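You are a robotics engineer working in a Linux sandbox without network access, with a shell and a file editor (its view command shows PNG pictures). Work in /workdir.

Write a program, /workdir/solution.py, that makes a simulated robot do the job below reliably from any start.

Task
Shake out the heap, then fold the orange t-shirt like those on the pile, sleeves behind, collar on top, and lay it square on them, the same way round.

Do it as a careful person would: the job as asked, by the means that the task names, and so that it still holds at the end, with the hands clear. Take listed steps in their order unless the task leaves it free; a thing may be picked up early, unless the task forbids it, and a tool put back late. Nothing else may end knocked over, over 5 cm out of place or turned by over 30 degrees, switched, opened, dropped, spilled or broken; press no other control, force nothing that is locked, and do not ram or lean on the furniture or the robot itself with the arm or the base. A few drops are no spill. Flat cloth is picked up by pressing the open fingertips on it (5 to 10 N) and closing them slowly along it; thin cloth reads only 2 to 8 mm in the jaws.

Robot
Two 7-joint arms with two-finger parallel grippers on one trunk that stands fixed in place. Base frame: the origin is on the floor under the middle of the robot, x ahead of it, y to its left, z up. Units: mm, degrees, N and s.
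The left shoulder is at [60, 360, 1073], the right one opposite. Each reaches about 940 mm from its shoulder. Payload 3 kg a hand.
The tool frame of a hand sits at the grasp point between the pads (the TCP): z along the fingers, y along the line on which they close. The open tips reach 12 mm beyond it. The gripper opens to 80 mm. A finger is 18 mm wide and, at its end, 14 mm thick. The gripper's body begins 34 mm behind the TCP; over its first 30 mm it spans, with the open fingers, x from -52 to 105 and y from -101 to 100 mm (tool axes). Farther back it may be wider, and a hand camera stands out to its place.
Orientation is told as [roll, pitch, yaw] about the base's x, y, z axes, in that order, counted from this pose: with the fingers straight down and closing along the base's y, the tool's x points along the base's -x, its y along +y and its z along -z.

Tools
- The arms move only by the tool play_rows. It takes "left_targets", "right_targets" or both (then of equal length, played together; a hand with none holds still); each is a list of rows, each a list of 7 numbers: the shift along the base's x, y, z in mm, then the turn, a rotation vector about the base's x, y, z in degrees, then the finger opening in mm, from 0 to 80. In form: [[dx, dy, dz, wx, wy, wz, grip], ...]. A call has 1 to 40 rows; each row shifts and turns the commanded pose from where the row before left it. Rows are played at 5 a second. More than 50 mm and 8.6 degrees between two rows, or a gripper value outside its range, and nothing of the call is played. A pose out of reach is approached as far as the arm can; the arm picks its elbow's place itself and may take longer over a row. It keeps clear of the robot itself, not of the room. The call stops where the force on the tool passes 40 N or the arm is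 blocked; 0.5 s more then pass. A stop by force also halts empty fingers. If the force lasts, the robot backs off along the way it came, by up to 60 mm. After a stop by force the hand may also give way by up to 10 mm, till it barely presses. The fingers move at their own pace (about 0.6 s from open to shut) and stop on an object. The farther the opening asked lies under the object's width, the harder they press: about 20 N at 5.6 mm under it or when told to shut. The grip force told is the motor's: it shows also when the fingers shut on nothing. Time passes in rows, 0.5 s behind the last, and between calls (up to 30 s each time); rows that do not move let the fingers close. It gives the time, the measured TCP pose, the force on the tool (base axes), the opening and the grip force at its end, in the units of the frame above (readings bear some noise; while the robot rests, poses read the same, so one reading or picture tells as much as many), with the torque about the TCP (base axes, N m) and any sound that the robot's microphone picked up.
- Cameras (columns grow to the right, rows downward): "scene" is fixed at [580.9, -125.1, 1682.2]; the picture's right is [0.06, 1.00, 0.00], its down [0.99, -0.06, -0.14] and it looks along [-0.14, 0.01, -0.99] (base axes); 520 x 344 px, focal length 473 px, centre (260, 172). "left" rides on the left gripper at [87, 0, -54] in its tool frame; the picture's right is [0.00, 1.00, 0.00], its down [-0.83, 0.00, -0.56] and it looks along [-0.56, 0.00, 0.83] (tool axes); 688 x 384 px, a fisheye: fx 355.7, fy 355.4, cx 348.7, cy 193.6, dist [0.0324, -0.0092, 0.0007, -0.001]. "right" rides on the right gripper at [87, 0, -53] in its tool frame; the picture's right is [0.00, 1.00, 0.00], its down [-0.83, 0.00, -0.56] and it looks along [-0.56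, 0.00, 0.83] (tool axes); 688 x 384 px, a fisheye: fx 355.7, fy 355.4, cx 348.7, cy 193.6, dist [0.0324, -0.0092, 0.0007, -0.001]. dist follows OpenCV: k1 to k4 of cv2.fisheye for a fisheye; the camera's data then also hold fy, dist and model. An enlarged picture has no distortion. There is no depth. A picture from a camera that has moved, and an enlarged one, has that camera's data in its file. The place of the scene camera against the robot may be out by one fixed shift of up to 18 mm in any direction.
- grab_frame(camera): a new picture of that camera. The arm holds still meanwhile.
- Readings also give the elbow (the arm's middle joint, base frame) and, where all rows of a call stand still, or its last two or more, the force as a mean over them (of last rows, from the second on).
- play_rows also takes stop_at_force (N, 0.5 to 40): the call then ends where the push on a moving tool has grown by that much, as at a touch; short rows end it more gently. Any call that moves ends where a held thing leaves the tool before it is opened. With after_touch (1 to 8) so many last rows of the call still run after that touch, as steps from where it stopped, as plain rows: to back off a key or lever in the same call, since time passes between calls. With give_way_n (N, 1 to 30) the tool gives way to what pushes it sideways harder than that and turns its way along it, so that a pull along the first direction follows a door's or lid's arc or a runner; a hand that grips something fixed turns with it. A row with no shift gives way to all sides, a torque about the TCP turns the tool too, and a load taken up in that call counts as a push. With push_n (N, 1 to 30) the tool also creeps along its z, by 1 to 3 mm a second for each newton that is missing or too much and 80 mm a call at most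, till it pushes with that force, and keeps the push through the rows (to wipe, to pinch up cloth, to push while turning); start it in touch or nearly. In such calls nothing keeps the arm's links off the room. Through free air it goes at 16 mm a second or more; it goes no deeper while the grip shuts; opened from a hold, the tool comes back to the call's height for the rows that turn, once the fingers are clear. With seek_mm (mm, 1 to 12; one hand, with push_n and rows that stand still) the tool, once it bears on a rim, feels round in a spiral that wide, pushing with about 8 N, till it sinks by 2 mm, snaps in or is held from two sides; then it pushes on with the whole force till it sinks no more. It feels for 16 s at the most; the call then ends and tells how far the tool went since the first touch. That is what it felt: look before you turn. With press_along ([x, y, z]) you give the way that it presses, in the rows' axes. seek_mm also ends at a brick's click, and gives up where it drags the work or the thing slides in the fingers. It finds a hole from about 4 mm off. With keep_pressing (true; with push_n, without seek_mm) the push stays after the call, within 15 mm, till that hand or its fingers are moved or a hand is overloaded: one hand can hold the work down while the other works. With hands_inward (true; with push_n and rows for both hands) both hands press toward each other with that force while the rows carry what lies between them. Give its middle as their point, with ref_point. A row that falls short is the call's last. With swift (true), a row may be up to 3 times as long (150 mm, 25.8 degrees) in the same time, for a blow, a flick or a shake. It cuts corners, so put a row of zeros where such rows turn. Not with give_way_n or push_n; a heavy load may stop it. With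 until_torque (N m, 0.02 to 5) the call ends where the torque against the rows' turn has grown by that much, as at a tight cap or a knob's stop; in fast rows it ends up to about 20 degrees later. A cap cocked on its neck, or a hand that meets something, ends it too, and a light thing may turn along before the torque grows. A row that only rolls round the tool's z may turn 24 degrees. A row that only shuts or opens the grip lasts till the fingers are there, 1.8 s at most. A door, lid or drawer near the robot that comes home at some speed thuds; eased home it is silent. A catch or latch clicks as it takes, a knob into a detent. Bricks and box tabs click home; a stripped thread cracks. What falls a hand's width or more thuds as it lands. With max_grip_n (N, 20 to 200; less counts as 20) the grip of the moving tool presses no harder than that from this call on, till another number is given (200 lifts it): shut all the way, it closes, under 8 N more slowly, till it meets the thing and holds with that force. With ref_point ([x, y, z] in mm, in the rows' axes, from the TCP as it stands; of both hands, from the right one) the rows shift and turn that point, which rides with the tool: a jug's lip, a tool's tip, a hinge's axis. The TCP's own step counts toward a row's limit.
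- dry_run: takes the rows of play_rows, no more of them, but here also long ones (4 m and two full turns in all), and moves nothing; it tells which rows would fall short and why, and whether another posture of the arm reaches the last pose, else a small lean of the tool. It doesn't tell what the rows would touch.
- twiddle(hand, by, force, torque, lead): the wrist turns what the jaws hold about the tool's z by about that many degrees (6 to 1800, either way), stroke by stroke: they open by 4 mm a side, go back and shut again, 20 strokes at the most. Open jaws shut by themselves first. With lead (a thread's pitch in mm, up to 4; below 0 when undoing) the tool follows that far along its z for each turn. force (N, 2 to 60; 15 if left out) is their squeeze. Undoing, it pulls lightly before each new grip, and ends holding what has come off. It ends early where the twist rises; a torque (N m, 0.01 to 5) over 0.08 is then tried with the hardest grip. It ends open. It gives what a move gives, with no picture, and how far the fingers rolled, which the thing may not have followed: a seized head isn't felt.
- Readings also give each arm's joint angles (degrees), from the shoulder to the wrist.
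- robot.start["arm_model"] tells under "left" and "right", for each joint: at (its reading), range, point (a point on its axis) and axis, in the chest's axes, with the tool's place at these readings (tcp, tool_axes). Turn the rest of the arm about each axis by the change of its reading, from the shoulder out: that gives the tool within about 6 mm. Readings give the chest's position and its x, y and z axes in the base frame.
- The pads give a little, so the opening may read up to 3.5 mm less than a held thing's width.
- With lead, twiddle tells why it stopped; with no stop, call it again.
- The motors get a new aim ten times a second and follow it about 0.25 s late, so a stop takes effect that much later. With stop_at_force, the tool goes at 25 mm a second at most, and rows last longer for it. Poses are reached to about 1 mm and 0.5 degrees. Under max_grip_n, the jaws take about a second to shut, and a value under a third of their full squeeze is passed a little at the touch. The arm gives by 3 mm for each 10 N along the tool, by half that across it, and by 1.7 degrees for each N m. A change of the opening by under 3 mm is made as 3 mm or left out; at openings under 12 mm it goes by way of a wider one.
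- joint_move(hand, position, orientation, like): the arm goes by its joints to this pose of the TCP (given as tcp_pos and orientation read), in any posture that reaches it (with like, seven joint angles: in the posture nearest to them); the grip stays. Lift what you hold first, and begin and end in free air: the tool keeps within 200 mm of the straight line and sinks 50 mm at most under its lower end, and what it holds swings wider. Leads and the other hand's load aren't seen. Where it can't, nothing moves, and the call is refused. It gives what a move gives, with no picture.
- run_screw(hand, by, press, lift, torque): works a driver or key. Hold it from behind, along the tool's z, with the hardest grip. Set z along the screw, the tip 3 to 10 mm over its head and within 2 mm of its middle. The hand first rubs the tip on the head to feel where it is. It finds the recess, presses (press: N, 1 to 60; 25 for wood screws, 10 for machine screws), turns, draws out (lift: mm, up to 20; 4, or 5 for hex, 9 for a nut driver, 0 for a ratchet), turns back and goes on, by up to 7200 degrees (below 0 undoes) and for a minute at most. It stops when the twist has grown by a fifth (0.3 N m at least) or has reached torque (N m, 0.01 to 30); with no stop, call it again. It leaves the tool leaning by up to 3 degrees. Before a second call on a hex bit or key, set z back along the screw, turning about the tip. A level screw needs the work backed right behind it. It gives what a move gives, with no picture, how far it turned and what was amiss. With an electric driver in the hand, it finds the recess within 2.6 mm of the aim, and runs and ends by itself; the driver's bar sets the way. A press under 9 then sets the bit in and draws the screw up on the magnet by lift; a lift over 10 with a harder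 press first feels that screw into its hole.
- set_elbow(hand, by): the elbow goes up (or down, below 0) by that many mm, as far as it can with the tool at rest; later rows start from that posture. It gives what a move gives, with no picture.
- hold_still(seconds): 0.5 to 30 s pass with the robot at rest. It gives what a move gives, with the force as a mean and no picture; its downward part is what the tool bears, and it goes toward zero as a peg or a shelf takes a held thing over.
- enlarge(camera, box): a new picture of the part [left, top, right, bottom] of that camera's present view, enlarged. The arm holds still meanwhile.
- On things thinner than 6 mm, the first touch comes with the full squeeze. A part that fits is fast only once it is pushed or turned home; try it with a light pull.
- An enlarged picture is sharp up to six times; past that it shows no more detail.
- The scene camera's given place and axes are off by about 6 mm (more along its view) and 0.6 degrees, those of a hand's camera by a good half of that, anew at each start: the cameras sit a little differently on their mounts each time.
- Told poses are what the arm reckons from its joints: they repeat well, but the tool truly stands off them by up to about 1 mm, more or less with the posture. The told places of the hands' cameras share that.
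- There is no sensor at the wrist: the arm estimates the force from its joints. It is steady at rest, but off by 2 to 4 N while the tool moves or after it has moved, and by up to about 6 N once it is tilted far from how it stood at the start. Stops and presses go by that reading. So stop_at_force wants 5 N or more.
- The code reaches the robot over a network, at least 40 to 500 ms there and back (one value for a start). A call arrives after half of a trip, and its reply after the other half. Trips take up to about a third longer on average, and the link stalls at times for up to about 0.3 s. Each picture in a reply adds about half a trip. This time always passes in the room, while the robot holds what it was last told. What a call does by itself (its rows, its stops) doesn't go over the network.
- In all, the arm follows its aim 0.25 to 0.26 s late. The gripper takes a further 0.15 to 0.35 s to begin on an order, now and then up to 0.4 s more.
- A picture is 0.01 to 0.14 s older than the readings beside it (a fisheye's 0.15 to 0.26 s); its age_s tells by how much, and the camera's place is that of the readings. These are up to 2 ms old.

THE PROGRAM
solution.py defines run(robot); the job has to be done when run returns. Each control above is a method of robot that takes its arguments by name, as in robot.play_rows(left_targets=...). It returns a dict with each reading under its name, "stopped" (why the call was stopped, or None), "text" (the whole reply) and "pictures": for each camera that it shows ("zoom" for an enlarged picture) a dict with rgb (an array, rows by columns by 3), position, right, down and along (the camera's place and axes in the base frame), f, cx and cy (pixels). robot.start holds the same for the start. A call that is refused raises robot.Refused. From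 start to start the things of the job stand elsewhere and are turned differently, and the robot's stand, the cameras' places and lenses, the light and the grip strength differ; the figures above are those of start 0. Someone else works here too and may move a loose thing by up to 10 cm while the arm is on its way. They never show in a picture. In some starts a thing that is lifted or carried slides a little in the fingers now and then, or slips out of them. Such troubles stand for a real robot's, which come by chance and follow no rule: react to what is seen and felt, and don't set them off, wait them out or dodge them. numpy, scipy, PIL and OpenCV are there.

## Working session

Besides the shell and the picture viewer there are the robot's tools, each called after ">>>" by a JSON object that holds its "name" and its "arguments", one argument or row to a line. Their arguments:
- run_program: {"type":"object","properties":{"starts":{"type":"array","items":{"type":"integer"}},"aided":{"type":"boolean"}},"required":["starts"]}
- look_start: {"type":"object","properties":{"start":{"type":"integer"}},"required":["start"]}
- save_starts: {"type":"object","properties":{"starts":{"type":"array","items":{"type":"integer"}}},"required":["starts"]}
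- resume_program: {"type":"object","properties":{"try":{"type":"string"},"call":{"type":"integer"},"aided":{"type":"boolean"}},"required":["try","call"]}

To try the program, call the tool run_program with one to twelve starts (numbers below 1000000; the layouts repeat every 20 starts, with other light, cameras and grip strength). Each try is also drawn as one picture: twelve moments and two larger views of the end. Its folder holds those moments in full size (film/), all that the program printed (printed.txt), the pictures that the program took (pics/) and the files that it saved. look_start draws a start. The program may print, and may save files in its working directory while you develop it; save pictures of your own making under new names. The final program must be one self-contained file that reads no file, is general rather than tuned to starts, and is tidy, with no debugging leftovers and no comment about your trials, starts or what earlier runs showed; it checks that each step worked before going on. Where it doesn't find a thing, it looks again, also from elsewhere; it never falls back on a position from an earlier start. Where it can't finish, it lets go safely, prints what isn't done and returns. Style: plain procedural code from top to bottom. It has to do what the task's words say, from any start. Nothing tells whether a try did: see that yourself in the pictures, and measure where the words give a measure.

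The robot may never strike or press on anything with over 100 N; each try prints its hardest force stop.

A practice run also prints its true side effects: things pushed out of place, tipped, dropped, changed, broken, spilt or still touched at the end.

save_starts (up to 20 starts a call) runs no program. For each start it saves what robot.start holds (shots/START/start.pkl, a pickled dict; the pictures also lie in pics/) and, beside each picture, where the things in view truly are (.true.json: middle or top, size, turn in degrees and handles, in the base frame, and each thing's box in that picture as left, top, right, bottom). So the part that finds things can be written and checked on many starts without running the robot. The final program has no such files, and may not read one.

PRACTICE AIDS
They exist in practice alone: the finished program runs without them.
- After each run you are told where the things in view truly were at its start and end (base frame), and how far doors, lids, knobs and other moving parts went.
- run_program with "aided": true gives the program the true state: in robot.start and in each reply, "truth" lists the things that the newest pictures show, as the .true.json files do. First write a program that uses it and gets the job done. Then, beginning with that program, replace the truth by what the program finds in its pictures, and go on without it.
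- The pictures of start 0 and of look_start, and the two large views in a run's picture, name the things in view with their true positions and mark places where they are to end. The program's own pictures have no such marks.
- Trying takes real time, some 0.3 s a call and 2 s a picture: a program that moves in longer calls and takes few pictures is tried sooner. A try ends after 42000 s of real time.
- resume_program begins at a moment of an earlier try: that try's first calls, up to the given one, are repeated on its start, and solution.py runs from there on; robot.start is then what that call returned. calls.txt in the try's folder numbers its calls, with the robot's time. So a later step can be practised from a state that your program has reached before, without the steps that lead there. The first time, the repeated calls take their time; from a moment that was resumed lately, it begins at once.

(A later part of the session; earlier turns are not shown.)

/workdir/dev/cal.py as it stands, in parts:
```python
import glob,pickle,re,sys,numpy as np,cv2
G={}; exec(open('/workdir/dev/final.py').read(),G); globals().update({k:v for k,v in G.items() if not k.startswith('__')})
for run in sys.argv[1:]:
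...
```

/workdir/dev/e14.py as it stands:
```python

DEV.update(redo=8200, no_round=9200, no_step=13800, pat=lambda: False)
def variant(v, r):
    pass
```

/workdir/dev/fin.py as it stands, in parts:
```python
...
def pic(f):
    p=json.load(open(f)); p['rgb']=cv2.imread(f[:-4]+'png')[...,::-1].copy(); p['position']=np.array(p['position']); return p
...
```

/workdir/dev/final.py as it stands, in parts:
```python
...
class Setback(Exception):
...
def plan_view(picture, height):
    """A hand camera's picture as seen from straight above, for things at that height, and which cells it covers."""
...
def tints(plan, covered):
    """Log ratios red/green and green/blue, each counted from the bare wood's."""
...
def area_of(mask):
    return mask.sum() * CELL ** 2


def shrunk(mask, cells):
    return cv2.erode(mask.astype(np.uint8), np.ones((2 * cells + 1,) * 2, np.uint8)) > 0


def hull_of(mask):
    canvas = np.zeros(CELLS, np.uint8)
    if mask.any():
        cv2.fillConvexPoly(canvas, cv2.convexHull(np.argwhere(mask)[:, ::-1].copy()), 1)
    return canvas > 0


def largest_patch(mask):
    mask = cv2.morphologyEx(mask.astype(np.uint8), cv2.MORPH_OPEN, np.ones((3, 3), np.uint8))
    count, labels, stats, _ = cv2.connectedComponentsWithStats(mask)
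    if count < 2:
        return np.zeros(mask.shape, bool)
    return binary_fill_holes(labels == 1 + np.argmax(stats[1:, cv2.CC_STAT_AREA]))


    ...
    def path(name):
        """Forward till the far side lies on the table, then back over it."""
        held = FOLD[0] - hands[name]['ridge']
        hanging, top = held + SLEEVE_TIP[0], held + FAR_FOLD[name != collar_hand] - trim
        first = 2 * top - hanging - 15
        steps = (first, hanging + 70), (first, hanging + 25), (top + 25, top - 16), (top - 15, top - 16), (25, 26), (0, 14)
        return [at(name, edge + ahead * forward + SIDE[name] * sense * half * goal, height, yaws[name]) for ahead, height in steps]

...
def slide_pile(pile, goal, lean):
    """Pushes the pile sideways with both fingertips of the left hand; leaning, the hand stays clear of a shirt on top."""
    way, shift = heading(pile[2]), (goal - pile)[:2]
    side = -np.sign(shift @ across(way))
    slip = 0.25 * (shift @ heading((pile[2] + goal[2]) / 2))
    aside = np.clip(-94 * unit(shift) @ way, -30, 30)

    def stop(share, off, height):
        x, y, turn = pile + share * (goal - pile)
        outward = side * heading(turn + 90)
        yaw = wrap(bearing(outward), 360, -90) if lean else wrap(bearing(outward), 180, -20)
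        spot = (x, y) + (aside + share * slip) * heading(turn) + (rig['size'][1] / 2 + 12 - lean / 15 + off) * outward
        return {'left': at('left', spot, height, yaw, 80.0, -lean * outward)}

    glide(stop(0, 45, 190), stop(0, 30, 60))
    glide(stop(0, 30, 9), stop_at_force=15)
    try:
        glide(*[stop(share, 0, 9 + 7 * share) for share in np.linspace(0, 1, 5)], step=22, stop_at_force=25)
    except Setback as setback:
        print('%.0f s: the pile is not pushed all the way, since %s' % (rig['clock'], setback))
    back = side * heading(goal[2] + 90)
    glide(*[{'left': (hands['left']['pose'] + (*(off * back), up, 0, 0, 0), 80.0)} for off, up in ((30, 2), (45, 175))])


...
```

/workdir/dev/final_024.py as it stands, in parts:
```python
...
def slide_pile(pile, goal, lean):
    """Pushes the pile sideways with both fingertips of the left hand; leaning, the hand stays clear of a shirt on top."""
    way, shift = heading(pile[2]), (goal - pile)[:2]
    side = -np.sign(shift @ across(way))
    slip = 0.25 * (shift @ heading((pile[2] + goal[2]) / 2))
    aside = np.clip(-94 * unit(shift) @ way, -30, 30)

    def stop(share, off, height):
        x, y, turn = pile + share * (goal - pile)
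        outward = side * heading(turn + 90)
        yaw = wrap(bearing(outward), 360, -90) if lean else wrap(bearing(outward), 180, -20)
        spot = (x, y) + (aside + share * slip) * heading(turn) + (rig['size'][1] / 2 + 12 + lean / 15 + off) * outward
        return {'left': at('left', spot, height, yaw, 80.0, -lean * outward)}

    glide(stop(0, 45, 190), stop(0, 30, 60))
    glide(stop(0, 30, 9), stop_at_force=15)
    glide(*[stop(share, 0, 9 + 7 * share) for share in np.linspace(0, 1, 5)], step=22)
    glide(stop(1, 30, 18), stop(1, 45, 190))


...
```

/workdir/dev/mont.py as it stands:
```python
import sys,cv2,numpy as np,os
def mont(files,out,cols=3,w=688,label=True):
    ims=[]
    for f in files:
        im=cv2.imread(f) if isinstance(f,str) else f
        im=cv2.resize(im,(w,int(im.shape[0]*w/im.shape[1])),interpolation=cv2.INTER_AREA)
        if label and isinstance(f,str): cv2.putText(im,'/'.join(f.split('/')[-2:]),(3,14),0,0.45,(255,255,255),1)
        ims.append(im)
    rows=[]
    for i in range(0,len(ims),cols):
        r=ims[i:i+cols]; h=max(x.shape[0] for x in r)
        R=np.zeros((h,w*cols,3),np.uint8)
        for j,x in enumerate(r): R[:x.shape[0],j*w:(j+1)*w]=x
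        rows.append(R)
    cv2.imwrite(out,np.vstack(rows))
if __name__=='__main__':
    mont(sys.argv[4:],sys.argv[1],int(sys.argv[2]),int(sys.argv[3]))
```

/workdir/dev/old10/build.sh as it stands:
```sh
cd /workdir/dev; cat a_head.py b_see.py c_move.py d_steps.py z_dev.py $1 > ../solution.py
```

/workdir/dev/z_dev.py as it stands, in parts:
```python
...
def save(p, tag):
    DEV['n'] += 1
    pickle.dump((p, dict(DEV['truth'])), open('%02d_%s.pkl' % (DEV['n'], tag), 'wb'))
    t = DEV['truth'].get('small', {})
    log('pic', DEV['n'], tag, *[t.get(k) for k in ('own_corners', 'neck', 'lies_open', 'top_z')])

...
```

```bash
cd /workdir; python3 - <<'E'
p='dev/final.py'; s=open(p).read()
s=s.replace("step=22, stop_at_force=25)","step=22)")
s=s.replace("12 - lean / 15 + off","12 + lean / 15 + off")
open(p,'w').write(s)
E
diff dev/final_024.py dev/final.py; python3 -m py_compile dev/final.py && python3 -m pyflakes dev/final.py 2>&1 | head; cat dev/build.sh; sh dev/build.sh e14.py; cd dev; timeout 500 python3 m12.py 0 1 2>&1 | tail -15
```

```text
818,819c818,823
<     glide(*[stop(share, 0, 9 + 7 * share) for share in np.linspace(0, 1, 5)], step=22)
<     glide(stop(1, 30, 18), stop(1, 45, 190))
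---
>     try:
>         glide(*[stop(share, 0, 9 + 7 * share) for share in np.linspace(0, 1, 5)], step=22)
>     except Setback as setback:
>         print('%.0f s: the pile is not pushed all the way, since %s' % (rig['clock'], setback))
>     back = side * heading(goal[2] + 90)
>     glide(*[{'left': (hands['left']['pose'] + (*(off * back), up, 0, 0, 0), 80.0)} for off, up in ((30, 2), (45, 175))])
850c854
<     for attempt in range(4):
---
>     for attempt in range(5):
853c857
<         if attempt == 3 or unit((home - rig['place'])[:2]) @ heading(rig['place'][2] + 90) < 0.5:
---
>         if attempt == 4 or unit((home - rig['place'])[:2]) @ heading(rig['place'][2] + 90) < 0.5:
955c959,960
<     uncovered = blue_on_table(picture, height) & shrunk(~hull_of(shirt['mask']), 11)
---
>     around = ~hull_of(shirt['mask'])
>     uncovered = blue_on_table(picture, height) & shrunk(around, 11) & ~shrunk(around, 22)
python3.13: No module named pyflakes
cd /workdir/dev; cat final.py z_dev.py $1 > ../solution.py
   4 247.8 flaws []
   6 394.7 felt 44.0
   7 455.7 flaws []
   7 475.8 flaws []
== layout 1 hyp 1 up 1
248 s: folding again, since dev
The shirt lies folded on the pile.
   clock 475
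   0   8.0 felt -2.0
   0  15.8 felt -2.0
   3 186.4 felt 44.0
   4 246.0 flaws []
   6 393.1 felt 44.0
   7 452.7 flaws []
   7 472.8 flaws []
```

```bash
cd /workdir; cp dev/final.py dev/final_026.py; cp dev/final.py solution.py; cmp solution.py dev/final.py && grep -n "dev\b\|debug\|truth\|open(" solution.py; tail -3 solution.py
```

```text
        flaws.append(str(setback))
        recover(setback)
    print('Not done with the shirt: %s.' % '; '.join(flaws) if flaws else 'The shirt lies folded on the pile.')
```

>>> {"name": "run_program", "arguments": {
  "starts": [132,135,136,137,138,139,140,141,144,145,146,151]
}}

```text
start 132: the program ran to its end; ended at 257 s after 129 calls; force stops 0; side effects: kid pile was pushed out of place; picture: runs/026_start132/film.png
truly, at the start (base frame, mm): small t-shirt middle [612.0, -149.0, 772.0], its own corners (two of the hem, then the upper outer ends) [[691.0, -145.0, 741.0], [619.0, -154.0, 741.0], [563.0, -51.0, 741.0], [667.0, -226.0, 741.0]], the middle of its top edge [528.0, -127.0, 745.0], 20% lying open
truly, at the end (base frame, mm): small t-shirt middle [672.0, -94.0, 747.0], its own corners (two of the hem, then the upper outer ends) [[585.0, 122.0, 742.0], [526.0, 87.0, 742.0], [770.0, -166.0, 741.0], [693.0, -212.0, 745.0]], the middle of its top edge [772.0, -262.0, 742.0], 54% lying open; folded t-shirt middle [527.0, 396.0, 771.0], turned -105.0 degrees; folded t-shirt middle [541.0, 389.0, 750.0], turned -105.0 degrees; purple towel middle [908.0, 522.0, 758.0], its own corners [[886.0, 590.0, 743.0], [816.0, 443.0, 743.0], [1026.0, 425.0, 743.0], [906.0, 577.0, 788.0]], 32% lying open
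229 s: the pile was not found
232 s: folding again, since it is not folded onto the pile
252 s: the pile was not found
Not done with the shirt: it is not folded onto the pile; the pile was not found.

start 135: the program ran to its end; ended at 278 s after 118 calls; force stops 0; side effects: none; picture: runs/026_start135/film.png
truly, at the start (base frame, mm): small t-shirt middle [618.0, -131.0, 772.0], its own corners (two of the hem, then the upper outer ends) [[539.0, -136.0, 741.0], [611.0, -127.0, 741.0], [667.0, -229.0, 741.0], [563.0, -54.0, 741.0]], the middle of its top edge [702.0, -153.0, 745.0], 21% lying open
truly, at the end (base frame, mm): small t-shirt middle [608.0, 489.0, 796.0], its own corners (two of the hem, then the upper outer ends) [[698.0, 504.0, 790.0], [675.0, 452.0, 785.0], [653.0, 496.0, 787.0], [650.0, 429.0, 807.0]], the middle of its top edge [725.0, 477.0, 779.0], 27% lying open; folded t-shirt middle [607.0, 491.0, 771.0], turned -98.0 degrees; folded t-shirt middle [616.0, 473.0, 750.0], turned -98.0 degrees; purple towel middle [908.0, 522.0, 758.0], its own corners [[886.0, 590.0, 743.0], [816.0, 443.0, 743.0], [1026.0, 425.0, 743.0], [906.0, 577.0, 788.0]], 32% lying open
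The shirt lies folded on the pile.

start 136: the program ran to its end; ended at 321 s after 152 calls; force stops 1, the hardest at 40 N; side effects: none; picture: runs/026_start136/film.png
truly, at the start (base frame, mm): small t-shirt middle [615.0, -127.0, 775.0], its own corners (two of the hem, then the upper outer ends) [[622.0, -83.0, 741.0], [642.0, -133.0, 742.0], [624.0, -243.0, 741.0], [557.0, -87.0, 741.0]], the middle of its top edge [614.0, -157.0, 796.0], 18% lying open; folded t-shirt middle [588.0, 393.0, 771.0], turned -97.0 degrees; folded t-shirt middle [597.0, 378.0, 750.0], turned -100.0 degrees
truly, at the end (base frame, mm): small t-shirt middle [589.0, 394.0, 795.0], its own corners (two of the hem, then the upper outer ends) [[668.0, 442.0, 787.0], [651.0, 382.0, 783.0], [643.0, 413.0, 792.0], [645.0, 342.0, 801.0]], the middle of its top edge [708.0, 394.0, 775.0], 29% lying open; folded t-shirt middle [586.0, 391.0, 771.0], turned -95.0 degrees; folded t-shirt middle [595.0, 380.0, 750.0], turned -95.0 degrees; purple towel middle [908.0, 522.0, 758.0], its own corners [[886.0, 590.0, 743.0], [816.0, 443.0, 743.0], [1026.0, 425.0, 743.0], [906.0, 577.0, 788.0]], 32% lying open
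The shirt lies folded on the pile.

start 137: the program ran to its end; ended at 311 s after 118 calls; force stops 0; side effects: none; picture: runs/026_start137/film.png
truly, at the start (base frame, mm): small t-shirt middle [615.0, -127.0, 775.0], its own corners (two of the hem, then the upper outer ends) [[622.0, -83.0, 741.0], [642.0, -133.0, 742.0], [624.0, -243.0, 741.0], [557.0, -87.0, 741.0]], the middle of its top edge [614.0, -156.0, 796.0], 18% lying open
truly, at the end (base frame, mm): small t-shirt middle [584.0, 416.0, 798.0], its own corners (two of the hem, then the upper outer ends) [[633.0, 440.0, 798.0], [651.0, 421.0, 786.0], [607.0, 489.0, 797.0], [643.0, 419.0, 792.0]], the middle of its top edge [688.0, 479.0, 782.0], 26% lying open; folded t-shirt middle [589.0, 421.0, 771.0], turned -62.0 degrees; folded t-shirt middle [605.0, 414.0, 750.0], turned -62.0 degrees; purple towel middle [908.0, 523.0, 758.0], its own corners [[886.0, 590.0, 743.0], [816.0, 443.0, 743.0], [1026.0, 425.0, 743.0], [906.0, 577.0, 788.0]], 32% lying open
The shirt lies folded on the pile.

start 138: the program ran to its end; ended at 392 s after 176 calls; force stops 0; side effects: none; picture: runs/026_start138/film.png
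truly, at the start (base frame, mm): small t-shirt middle [615.0, -127.0, 775.0], its own corners (two of the hem, then the upper outer ends) [[622.0, -83.0, 741.0], [642.0, -133.0, 742.0], [624.0, -243.0, 741.0], [557.0, -87.0, 741.0]], the middle of its top edge [614.0, -157.0, 796.0], 18% lying open; folded t-shirt middle [624.0, 391.0, 771.0], turned -79.0 degrees; folded t-shirt middle [637.0, 392.0, 750.0], turned -81.0 degrees
truly, at the end (base frame, mm): small t-shirt middle [611.0, 383.0, 797.0], its own corners (two of the hem, then the upper outer ends) [[671.0, 452.0, 787.0], [711.0, 380.0, 792.0], [643.0, 409.0, 794.0], [669.0, 369.0, 805.0]], the middle of its top edge [716.0, 407.0, 783.0], 27% lying open; folded t-shirt middle [617.0, 386.0, 771.0], turned -76.0 degrees; folded t-shirt middle [631.0, 386.0, 750.0], turned -77.0 degrees; purple towel middle [908.0, 522.0, 758.0], its own corners [[886.0, 590.0, 743.0], [816.0, 443.0, 743.0], [1026.0, 425.0, 743.0], [906.0, 577.0, 788.0]], 32% lying open
The shirt lies folded on the pile.

start 139: the program ran to its end; ended at 277 s after 126 calls; force stops 0; side effects: none; picture: runs/026_start139/film.png
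truly, at the start (base frame, mm): small t-shirt middle [615.0, -127.0, 775.0], its own corners (two of the hem, then the upper outer ends) [[622.0, -83.0, 741.0], [642.0, -133.0, 742.0], [624.0, -243.0, 741.0], [557.0, -87.0, 741.0]], the middle of its top edge [614.0, -157.0, 796.0], 18% lying open; folded t-shirt middle [618.0, 387.0, 771.0], turned -94.0 degrees; folded t-shirt middle [628.0, 374.0, 750.0], turned -96.0 degrees
truly, at the end (base frame, mm): small t-shirt middle [604.0, 370.0, 797.0], its own corners (two of the hem, then the upper outer ends) [[675.0, 396.0, 783.0], [686.0, 341.0, 785.0], [667.0, 412.0, 799.0], [637.0, 362.0, 800.0]], the middle of its top edge [723.0, 371.0, 783.0], 28% lying open; folded t-shirt middle [609.0, 378.0, 771.0], turned -92.0 degrees; folded t-shirt middle [620.0, 367.0, 750.0], turned -92.0 degrees; purple towel middle [908.0, 522.0, 758.0], its own corners [[886.0, 590.0, 743.0], [816.0, 443.0, 743.0], [1026.0, 425.0, 743.0], [906.0, 577.0, 788.0]], 32% lying open
The shirt lies folded on the pile.

start 140: the program ran to its end; ended at 239 s after 110 calls; force stops 1, the hardest at 47 N; side effects: none; picture: runs/026_start140/film.png
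truly, at the start (base frame, mm): small t-shirt middle [612.0, -149.0, 772.0], its own corners (two of the hem, then the upper outer ends) [[691.0, -145.0, 741.0], [619.0, -154.0, 741.0], [563.0, -51.0, 741.0], [667.0, -226.0, 741.0]], the middle of its top edge [528.0, -127.0, 745.0], 20% lying open
truly, at the end (base frame, mm): small t-shirt middle [580.0, 454.0, 796.0], its own corners (two of the hem, then the upper outer ends) [[648.0, 516.0, 787.0], [653.0, 469.0, 788.0], [614.0, 499.0, 800.0], [626.0, 464.0, 791.0]], the middle of its top edge [681.0, 503.0, 780.0], 28% lying open; folded t-shirt middle [578.0, 452.0, 771.0], turned -63.0 degrees; folded t-shirt middle [594.0, 445.0, 750.0], turned -63.0 degrees; purple towel middle [908.0, 523.0, 758.0], its own corners [[886.0, 590.0, 743.0], [816.0, 443.0, 743.0], [1026.0, 425.0, 743.0], [906.0, 577.0, 788.0]], 32% lying open
The shirt lies folded on the pile.

start 141: the program ran to its end; ended at 287 s after 128 calls; force stops 0; side effects: none; picture: runs/026_start141/film.png
truly, at the start (base frame, mm): small t-shirt middle [615.0, -153.0, 775.0], its own corners (two of the hem, then the upper outer ends) [[608.0, -197.0, 741.0], [588.0, -147.0, 742.0], [606.0, -37.0, 741.0], [673.0, -193.0, 741.0]], the middle of its top edge [616.0, -124.0, 797.0], 18% lying open
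truly, at the end (base frame, mm): small t-shirt middle [574.0, 447.0, 797.0], its own corners (two of the hem, then the upper outer ends) [[639.0, 427.0, 791.0], [623.0, 396.0, 794.0], [646.0, 467.0, 800.0], [611.0, 414.0, 787.0]], the middle of its top edge [690.0, 404.0, 777.0], 28% lying open; folded t-shirt middle [583.0, 458.0, 771.0], turned -117.0 degrees; folded t-shirt middle [589.0, 450.0, 750.0], turned -117.0 degrees; purple towel middle [908.0, 523.0, 758.0], its own corners [[886.0, 590.0, 743.0], [816.0, 443.0, 743.0], [1026.0, 425.0, 743.0], [906.0, 577.0, 788.0]], 32% lying open
The shirt lies folded on the pile.

start 144: the program ran to its end; ended at 264 s after 127 calls; force stops 1, the hardest at 75 N; side effects: none; picture: runs/026_start144/film.png
truly, at the start (base frame, mm): small t-shirt middle [615.0, -127.0, 775.0], its own corners (two of the hem, then the upper outer ends) [[622.0, -83.0, 741.0], [642.0, -133.0, 742.0], [624.0, -243.0, 741.0], [557.0, -87.0, 741.0]], the middle of its top edge [614.0, -156.0, 796.0], 18% lying open
truly, at the end (base frame, mm): small t-shirt middle [605.0, 489.0, 798.0], its own corners (two of the hem, then the upper outer ends) [[678.0, 493.0, 786.0], [688.0, 424.0, 787.0], [673.0, 498.0, 803.0], [674.0, 496.0, 788.0]], the middle of its top edge [702.0, 453.0, 783.0], 26% lying open; folded t-shirt middle [610.0, 481.0, 771.0], turned -107.0 degrees; folded t-shirt middle [619.0, 466.0, 750.0], turned -107.0 degrees; purple towel middle [908.0, 523.0, 758.0], its own corners [[886.0, 590.0, 743.0], [816.0, 443.0, 743.0], [1026.0, 425.0, 743.0], [906.0, 577.0, 788.0]], 32% lying open
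The shirt lies folded on the pile.

start 145: the program ran to its end; ended at 328 s after 142 calls; force stops 0; side effects: none; picture: runs/026_start145/film.png
truly, at the start (base frame, mm): small t-shirt middle [618.0, -131.0, 772.0], its own corners (two of the hem, then the upper outer ends) [[539.0, -135.0, 741.0], [611.0, -126.0, 741.0], [667.0, -229.0, 741.0], [563.0, -54.0, 741.0]], the middle of its top edge [702.0, -153.0, 745.0], 21% lying open
truly, at the end (base frame, mm): small t-shirt middle [609.0, 466.0, 796.0], its own corners (two of the hem, then the upper outer ends) [[698.0, 454.0, 788.0], [672.0, 415.0, 789.0], [650.0, 515.0, 804.0], [637.0, 455.0, 802.0]], the middle of its top edge [719.0, 445.0, 783.0], 26% lying open; folded t-shirt middle [613.0, 471.0, 771.0], turned -107.0 degrees; folded t-shirt middle [621.0, 457.0, 750.0], turned -106.0 degrees; purple towel middle [908.0, 523.0, 758.0], its own corners [[886.0, 590.0, 743.0], [816.0, 443.0, 743.0], [1026.0, 425.0, 743.0], [906.0, 577.0, 788.0]], 32% lying open
The shirt lies folded on the pile.

start 146: the program ran to its end; ended at 426 s after 192 calls; force stops 1, the hardest at 40 N; side effects: none; picture: runs/026_start146/film.png
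truly, at the start (base frame, mm): small t-shirt middle [615.0, -127.0, 775.0], its own corners (two of the hem, then the upper outer ends) [[622.0, -83.0, 741.0], [642.0, -133.0, 742.0], [624.0, -243.0, 741.0], [557.0, -87.0, 741.0]], the middle of its top edge [614.0, -157.0, 796.0], 18% lying open
truly, at the end (base frame, mm): small t-shirt middle [621.0, 363.0, 796.0], its own corners (two of the hem, then the upper outer ends) [[693.0, 404.0, 791.0], [724.0, 363.0, 791.0], [657.0, 399.0, 805.0], [651.0, 364.0, 793.0]], the middle of its top edge [719.0, 414.0, 783.0], 27% lying open; folded t-shirt middle [615.0, 374.0, 771.0], turned -63.0 degrees; folded t-shirt middle [628.0, 366.0, 750.0], turned -63.0 degrees; purple towel middle [908.0, 522.0, 758.0], its own corners [[886.0, 590.0, 743.0], [816.0, 443.0, 743.0], [1026.0, 425.0, 743.0], [906.0, 577.0, 788.0]], 32% lying open
398 s: the pile is not pushed all the way, since a move was stopped: stopped in row 8 (left hand): the force on the tool passed its limit at 40 N (the readings are from after the stop); the commanded pose is now the measured one
The shirt lies folded on the pile.

start 151: the program ran to its end; ended at 470 s after 182 calls; force stops 0; side effects: none; picture: runs/026_start151/film.png
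truly, at the start (base frame, mm): small t-shirt middle [618.0, -131.0, 772.0], its own corners (two of the hem, then the upper outer ends) [[539.0, -135.0, 741.0], [611.0, -126.0, 741.0], [667.0, -229.0, 741.0], [563.0, -54.0, 741.0]], the middle of its top edge [702.0, -153.0, 745.0], 21% lying open; folded t-shirt middle [563.0, 382.0, 771.0], turned -92.0 degrees; folded t-shirt middle [574.0, 372.0, 750.0], turned -94.0 degrees
truly, at the end (base frame, mm): small t-shirt middle [548.0, 378.0, 795.0], its own corners (two of the hem, then the upper outer ends) [[625.0, 396.0, 788.0], [644.0, 340.0, 789.0], [583.0, 387.0, 791.0], [606.0, 333.0, 803.0]], the middle of its top edge [664.0, 377.0, 783.0], 27% lying open; folded t-shirt middle [555.0, 378.0, 771.0], turned -91.0 degrees; folded t-shirt middle [568.0, 370.0, 750.0], turned -91.0 degrees; purple towel middle [908.0, 523.0, 758.0], its own corners [[886.0, 590.0, 743.0], [816.0, 443.0, 743.0], [1026.0, 425.0, 743.0], [906.0, 577.0, 788.0]], 32% lying open
The shirt lies folded on the pile.
```

View /workdir/runs/026_start132/film.png

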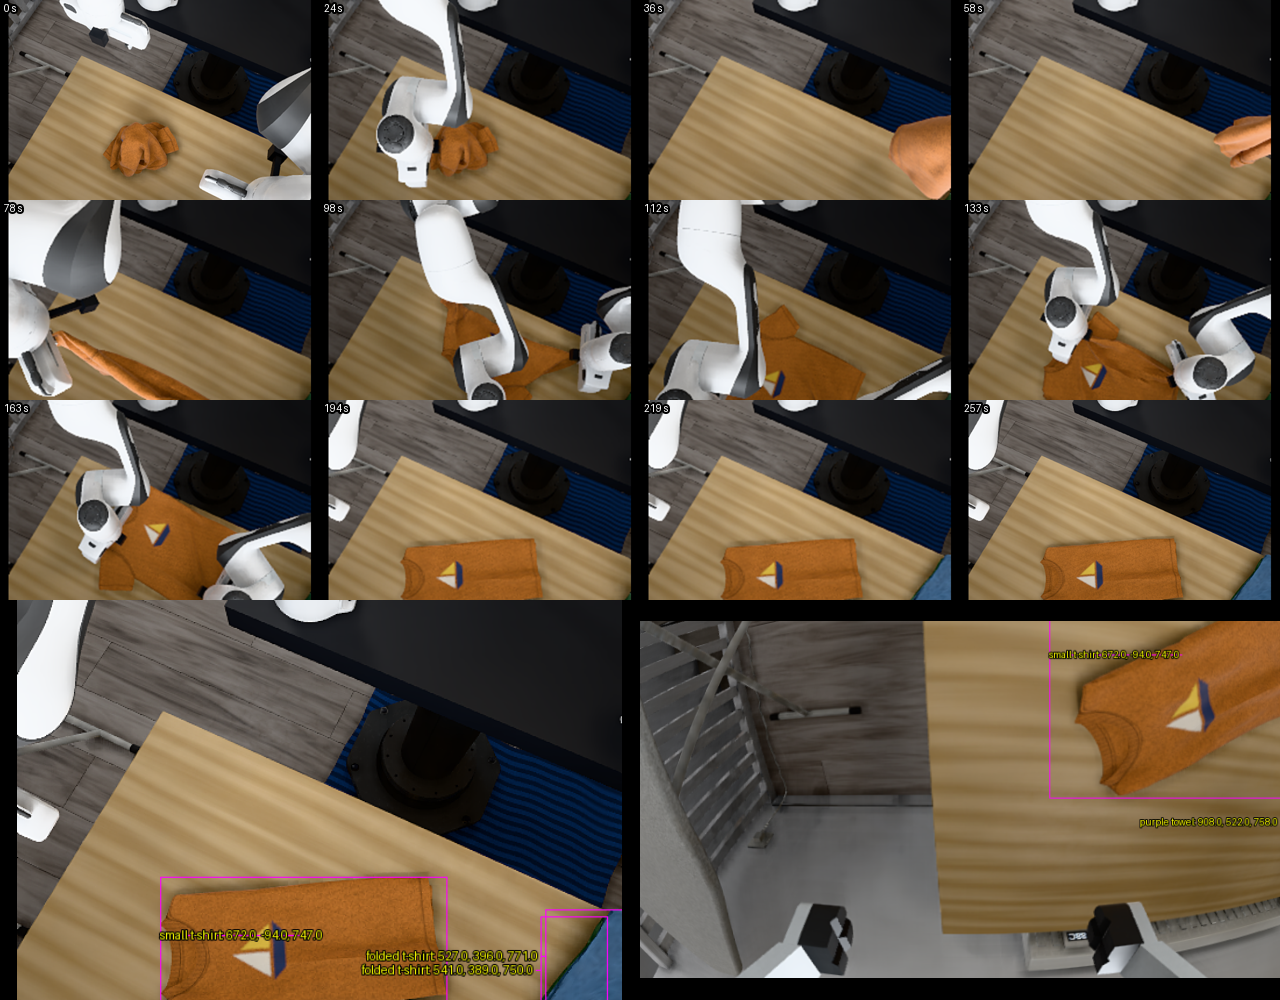

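```bash
cd /workdir; tail -45 runs/026_start132/calls.txt | cut -c1-220; ls runs/026_start132/pics | tail -40; for s in 136 140 144 146; do echo == $s; grep -n -i "stop" runs/026_start$s/calls.txt | cut -c1-260; done
```

```text
85 199.8 s play_rows
86 201.7 s play_rows
87 202.9 s hold_still
88 203.0 s grab_frame
89 207.2 s play_rows
90 210.0 s play_rows
91 211.9 s play_rows
92 213.5 s play_rows
93 216.0 s play_rows
94 217.2 s hold_still
95 217.3 s grab_frame
96 218.9 s play_rows
97 220.1 s hold_still
98 220.2 s grab_frame
99 221.8 s play_rows
100 223.0 s hold_still
101 223.1 s grab_frame
102 225.3 s play_rows
103 226.4 s hold_still
104 226.6 s grab_frame
105 228.2 s play_rows
106 229.3 s hold_still
107 229.5 s grab_frame
108 232.2 s play_rows
109 235.1 s play_rows
110 236.2 s hold_still
111 236.4 s grab_frame
112 239.4 s play_rows
113 240.5 s hold_still
114 240.7 s grab_frame
115 242.1 s play_rows
116 243.2 s hold_still
117 243.4 s grab_frame
118 245.0 s play_rows
119 246.2 s hold_still
120 246.3 s grab_frame
121 248.5 s play_rows
122 249.6 s hold_still
123 249.8 s grab_frame
124 251.4 s play_rows
125 252.5 s hold_still
126 252.7 s grab_frame
127 254.8 s play_rows
128 255.9 s play_rows
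129 257.1 s hold_still
011_right.json
011_right.png
022_left.json
022_left.png
036_left.json
036_left.png
050_right.json
050_right.png
065_right.json
065_right.png
084_right.json
084_right.png
103_right.json
103_right.png
106_left.json
106_left.png
113_left.json
113_left.png
121_left.json
121_left.png
125_left.json
125_left.png
128_left.json
128_left.png
131_left.json
131_left.png
134_left.json
134_left.png
139_right.json
139_right.png
142_left.json
142_left.png
145_left.json
145_left.png
149_left.json
149_left.png
152_left.json
152_left.png
155_left.json
155_left.png
== 136
== 140
== 144
== 146
```

```bash
cd /workdir; python3 - <<'E'
from PIL import Image
n=['106','113','121','125','128','131','134','142']
ims=[Image.open(f'runs/026_start132/pics/{k}_left.png') for k in n]
W,H=ims[0].size
m=Image.new('RGB',(2*W,4*H))
for i,im in enumerate(ims): m.paste(im,((i%2)*W,(i//2)*H))
m.save('/tmp/m.png')
E
cat runs/026_start132/pics/121_left.json; cat dev/fin2.py
```

```text
{"position": [493.1, 382.4, 1249.2], "right": [-0.0007, 1.0, 0.0049], "down": [0.9976, 0.0004, 0.0693], "along": [0.0693, 0.0048, -0.9976], "f": 355.7, "cx": 348.7, "cy": 193.6, "fy": 355.4, "dist": [0.0324, -0.0092, 0.0007, -0.001], "model": "fisheye", "age_s": 0.248}"""final packets against both true pile shirts; lines: start, blue x y yaw, green x y yaw (nan if hidden)"""
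import sys; sys.path.insert(0,'/workdir/dev')
from fin import *
T=[]
for l in open('/workdir/dev/true_%s.txt'%sys.argv[1]):
    k,bx,by,byaw,gx,gy,gyaw=map(float,l.split())
    fs=sorted(glob.glob('/workdir/runs/%s_start%d/pics/*_left.json'%(sys.argv[1],k)),key=lambda f:int(f.split('/')[-1].split('_')[0]))
    near=[pic(f) for f in fs if int(f.split('/')[-1].split('_')[0])>0]; near=[p for p in near if 1100<p['position'][2]<1270]
    for i in range(len(near)-1,-1,-1):
        try: pm,pc,pl,pw=find_pile(near[i],772); break
        except Setback: pass
    m0=measure_fold(find_shirt(near[i+1],796),pc); p=near[-1]; s=find_shirt(p,796); m=measure_fold(s,pc)
    off=(m0['middle']-pm)@np.array([pc,across(pc)]).T
    t=''; P=places(s['mask'])
    for c,yaw in (((bx,by),byaw),((gx,gy),gyaw)):
        w=heading(yaw+90); F=np.array([w,across(w)]).T; lo,hi=np.percentile((P-c)@F,[0.3,99.7],axis=0)
        t+=' | %+3.0f %+3.0f L%+3.0f R%+3.0f'%(hi[0]+1-114.5,-lo[0]+1-114.5,hi[1]+1-94.5,-lo[1]+1-94.5)
    r=(P-m['middle'])@np.array([m['collar'],across(m['collar'])]).T; pro=[]
    for ax in (0,1):
        for sg in (1,-1):
            b=np.round(r[:,1-ax]/6); e=np.array([(sg*r[b==kk,ax]).max() for kk in np.unique(b)]); pro.append(e.max()-np.median(e))
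    print('%d %.0fx%.0f (seen %.0fx%.0f) off %s turn %+.0f%s | fill %.3f sticks %s wr %.1f ds %.1f neck %+.0f'%(k,m['length'],m['width'],pl,pw,off.round().astype(int),wrap(bearing(m0['collar'])-bearing(pc)),t,m['fill'],np.round(pro).astype(int),m['wrinkles'],m['distortion'],m['neck']))
    im=plan_view(p,796)[0].astype(np.uint8)[...,::-1].copy()
    for c,yaw,col in (((bx,by),byaw,(255,255,255)),((gx,gy),gyaw,(0,255,0))):
        if np.isfinite(yaw):
            w=heading(yaw+90); q=np.array([c+a*114.5*w+b*94.5*across(w) for a,b in((1,1),(1,-1),(-1,-1),(-1,1))])
            cv2.polylines(im,[np.int32(((q-CORNER)/CELL)[:,::-1]*16)],True,col,1,cv2.LINE_AA,4)
    i,j=((m['middle']-CORNER)/CELL); M=cv2.getRotationMatrix2D((float(j),float(i)),180-bearing(m['collar']),2.4); M[:,2]+=np.array([190-j,190-i])
    im=cv2.warpAffine(im,M,(380,380),flags=cv2.INTER_CUBIC); cv2.putText(im,'%d'%k,(3,18),0,0.6,(0,0,0),2); T.append(im)
mont(T,'/tmp/m.png',4,380)
```

View /tmp/m.png

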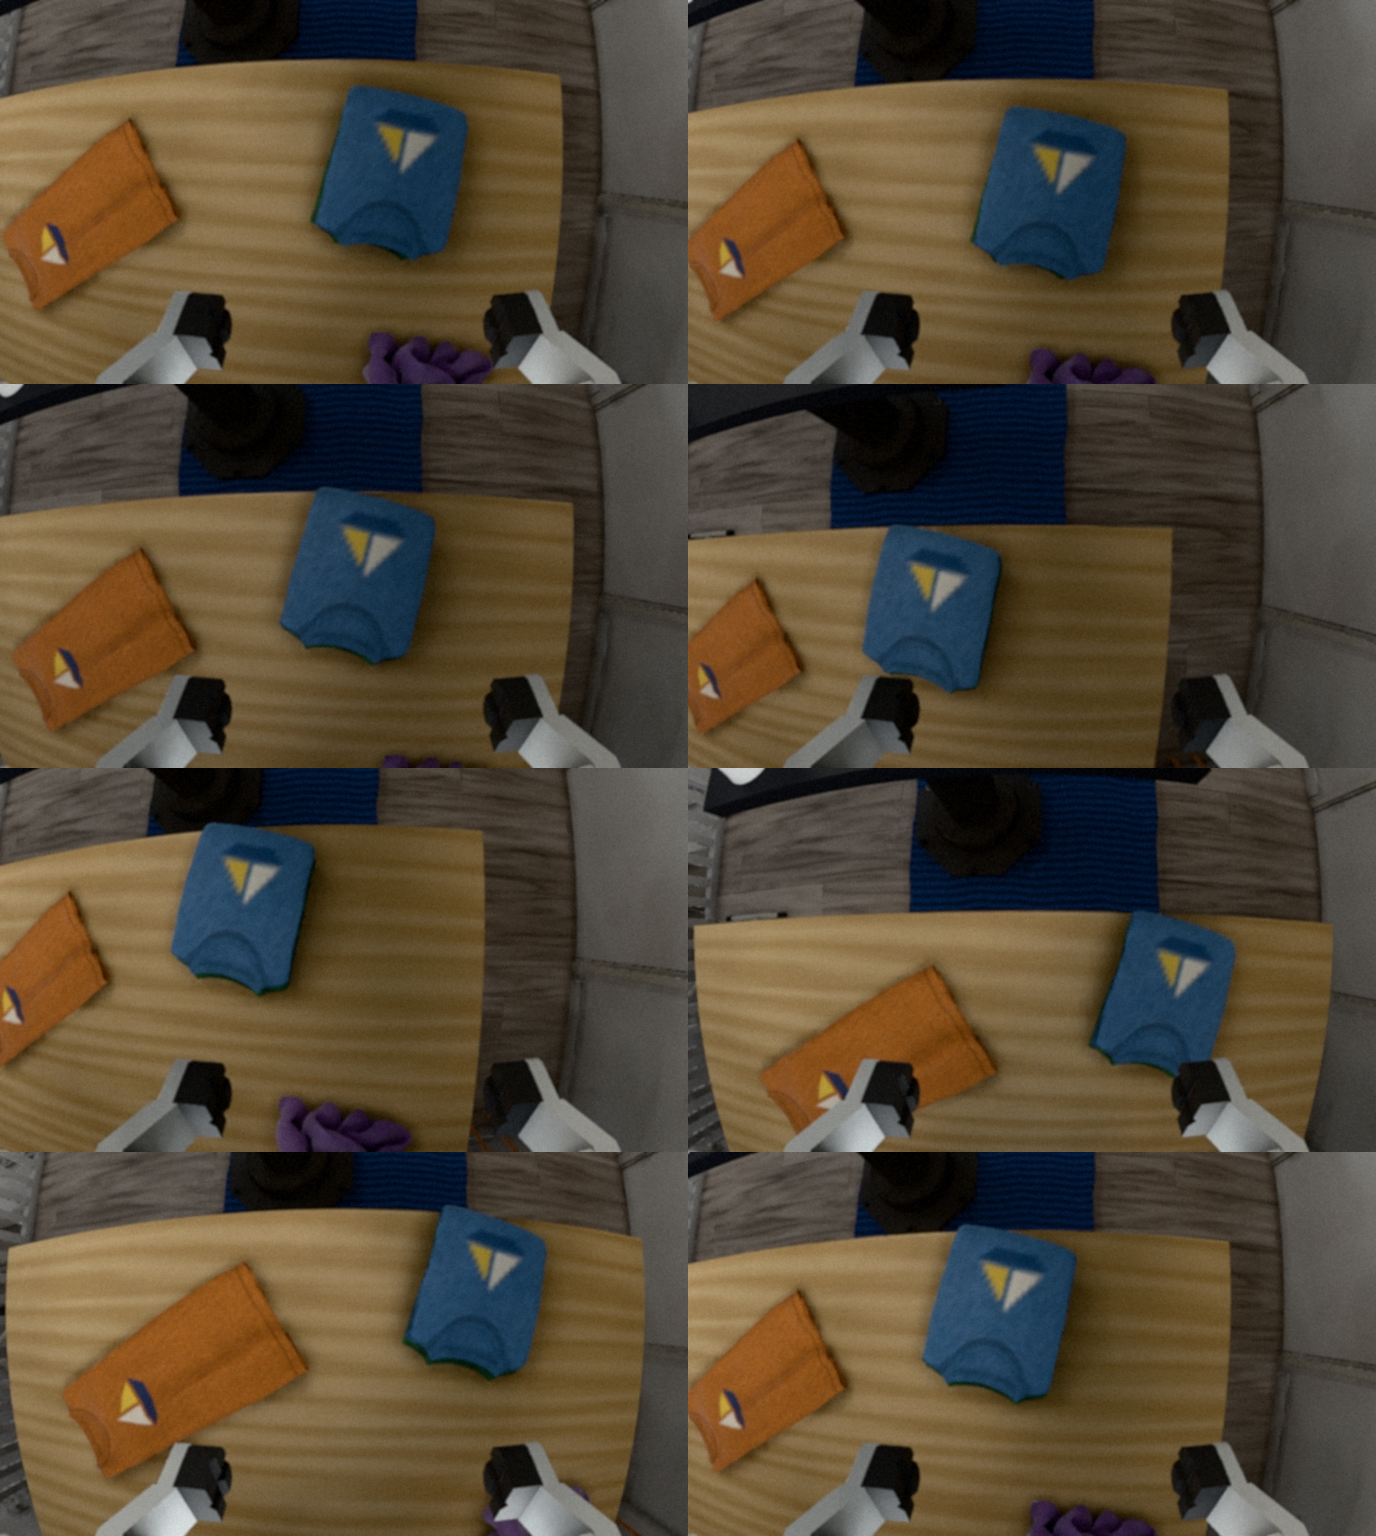

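```bash
cd /workdir; cat dev/fin.py | head -30; cat > dev/p1.py <<'E'
import sys; sys.path.insert(0,'/workdir/dev')
from fin import *
T=[]
for k in ['113','121','128','134']:
    p=pic('/workdir/runs/026_start132/pics/%s_left.json'%k)
    plan,cov=plan_view(p,776); red,yel=tints(plan,cov)
    wood=cov&(red>-0.2)&(red<0.1)&(np.abs(yel)<0.18)
    w2=shrunk(wood&(plan[...,0]>0.55*np.median(plan[wood,0])),2)
    table=hull_of(largest_patch(w2)); blue=(red<-0.35)&(yel<-0.45)
    T.append(plan.astype(np.uint8)[...,::-1].copy())
    T.append(np.dstack([blue*255,table*120,w2*200]).astype(np.uint8))
    print(k,area_of(table&blue),area_of(blue))
cv2.imwrite('/tmp/m.png',np.vstack([np.hstack(T[i:i+2]) for i in range(0,8,2)]))
E
python3 dev/p1.py; ls runs/026_start144; head -5 runs/026_start144/calls.txt
```

```text
"""final packets of an unaided batch against the true pile: python3 dev/fin.py 019 (needs dev/true_019.txt)"""
import glob,json,sys,numpy as np,cv2
sys.path.insert(0,'/workdir/dev')
from mont import mont
G={}; exec(open('/workdir/dev/final.py').read(),G); globals().update({k:v for k,v in G.items() if not k.startswith('__')})
def pic(f):
    p=json.load(open(f)); p['rgb']=cv2.imread(f[:-4]+'png')[...,::-1].copy(); p['position']=np.array(p['position']); return p
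if __name__=='__main__':
  T=[]
  for l in open('/workdir/dev/true_%s.txt'%sys.argv[1]):
    k,x,y,yaw,ox,oy,nx,ny=map(float,l.split()); c=vec(x,y); w=heading(yaw+90); F=np.array([w,across(w)]).T
    fs=sorted(glob.glob('/workdir/runs/%s_start%d/pics/*_left.json'%(sys.argv[1],k)),key=lambda f:int(f.split('/')[-1].split('_')[0]))
    p=pic(fs[-1]); s=find_shirt(p,796); m=measure_fold(s,w)
    # the pile as this camera saw it, and its size
    sizes=[]
    for f in fs:
        try:
            q=pic(f)
            if q['position'][2]<1270: sizes.append(find_pile(q,772)[2:])
        except Setback: pass
    size=np.median(sizes,axis=0)
    q=(places(s['mask'])-c)@F; lo,hi=np.percentile(q,[0.3,99.7],axis=0)
    r=(places(s['mask'])-m['middle'])@np.array([m['collar'],across(m['collar'])]).T; pro=[]
    for ax in (0,1):
        for sg in (1,-1):
            b=np.round(r[:,1-ax]/6); e=np.array([(sg*r[b==kk,ax]).max() for kk in np.unique(b)]); pro.append(e.max()-np.median(e))
    print('%d LxW %.0fx%.0f (pile seen %.0fx%.0f, true 229x189) edges vs true box far %+.0f near %+.0f L %+.0f R %+.0f | turn %+.0f fill %.3f sticks %s wr %.1f ds %.1f | true mid %s neck %s'%(
        k,m['length'],m['width'],*size,hi[0]+1-114.5,-lo[0]+1-114.5,hi[1]+1-94.5,-lo[1]+1-94.5,wrap(bearing(m['collar'])-yaw-90),m['fill'],np.round(pro).astype(int),m['wrinkles'],m['distortion'],np.round((vec(ox,oy)-c)@F).astype(int),np.round((vec(nx,ny)-c)@F).astype(int)))
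    im=plan_view(p,796)[0].astype(np.uint8)[...,::-1].copy()
    i,j=((c-CORNER)/CELL); M=cv2.getRotationMatrix2D((float(j),float(i)),180-(yaw+90),2.4); M[:,2]+=np.array([190-j,190-i])
113 32252.0 47576.0
121 22924.0 51092.0
128 24696.0 47016.0
134 24604.0 47296.0
calls.txt
film
film.png
pics
printed.txt
solution.py
1 2.0 s play_rows
2 7.1 s play_rows
3 7.9 s play_rows
4 9.8 s play_rows
5 14.9 s play_rows
```

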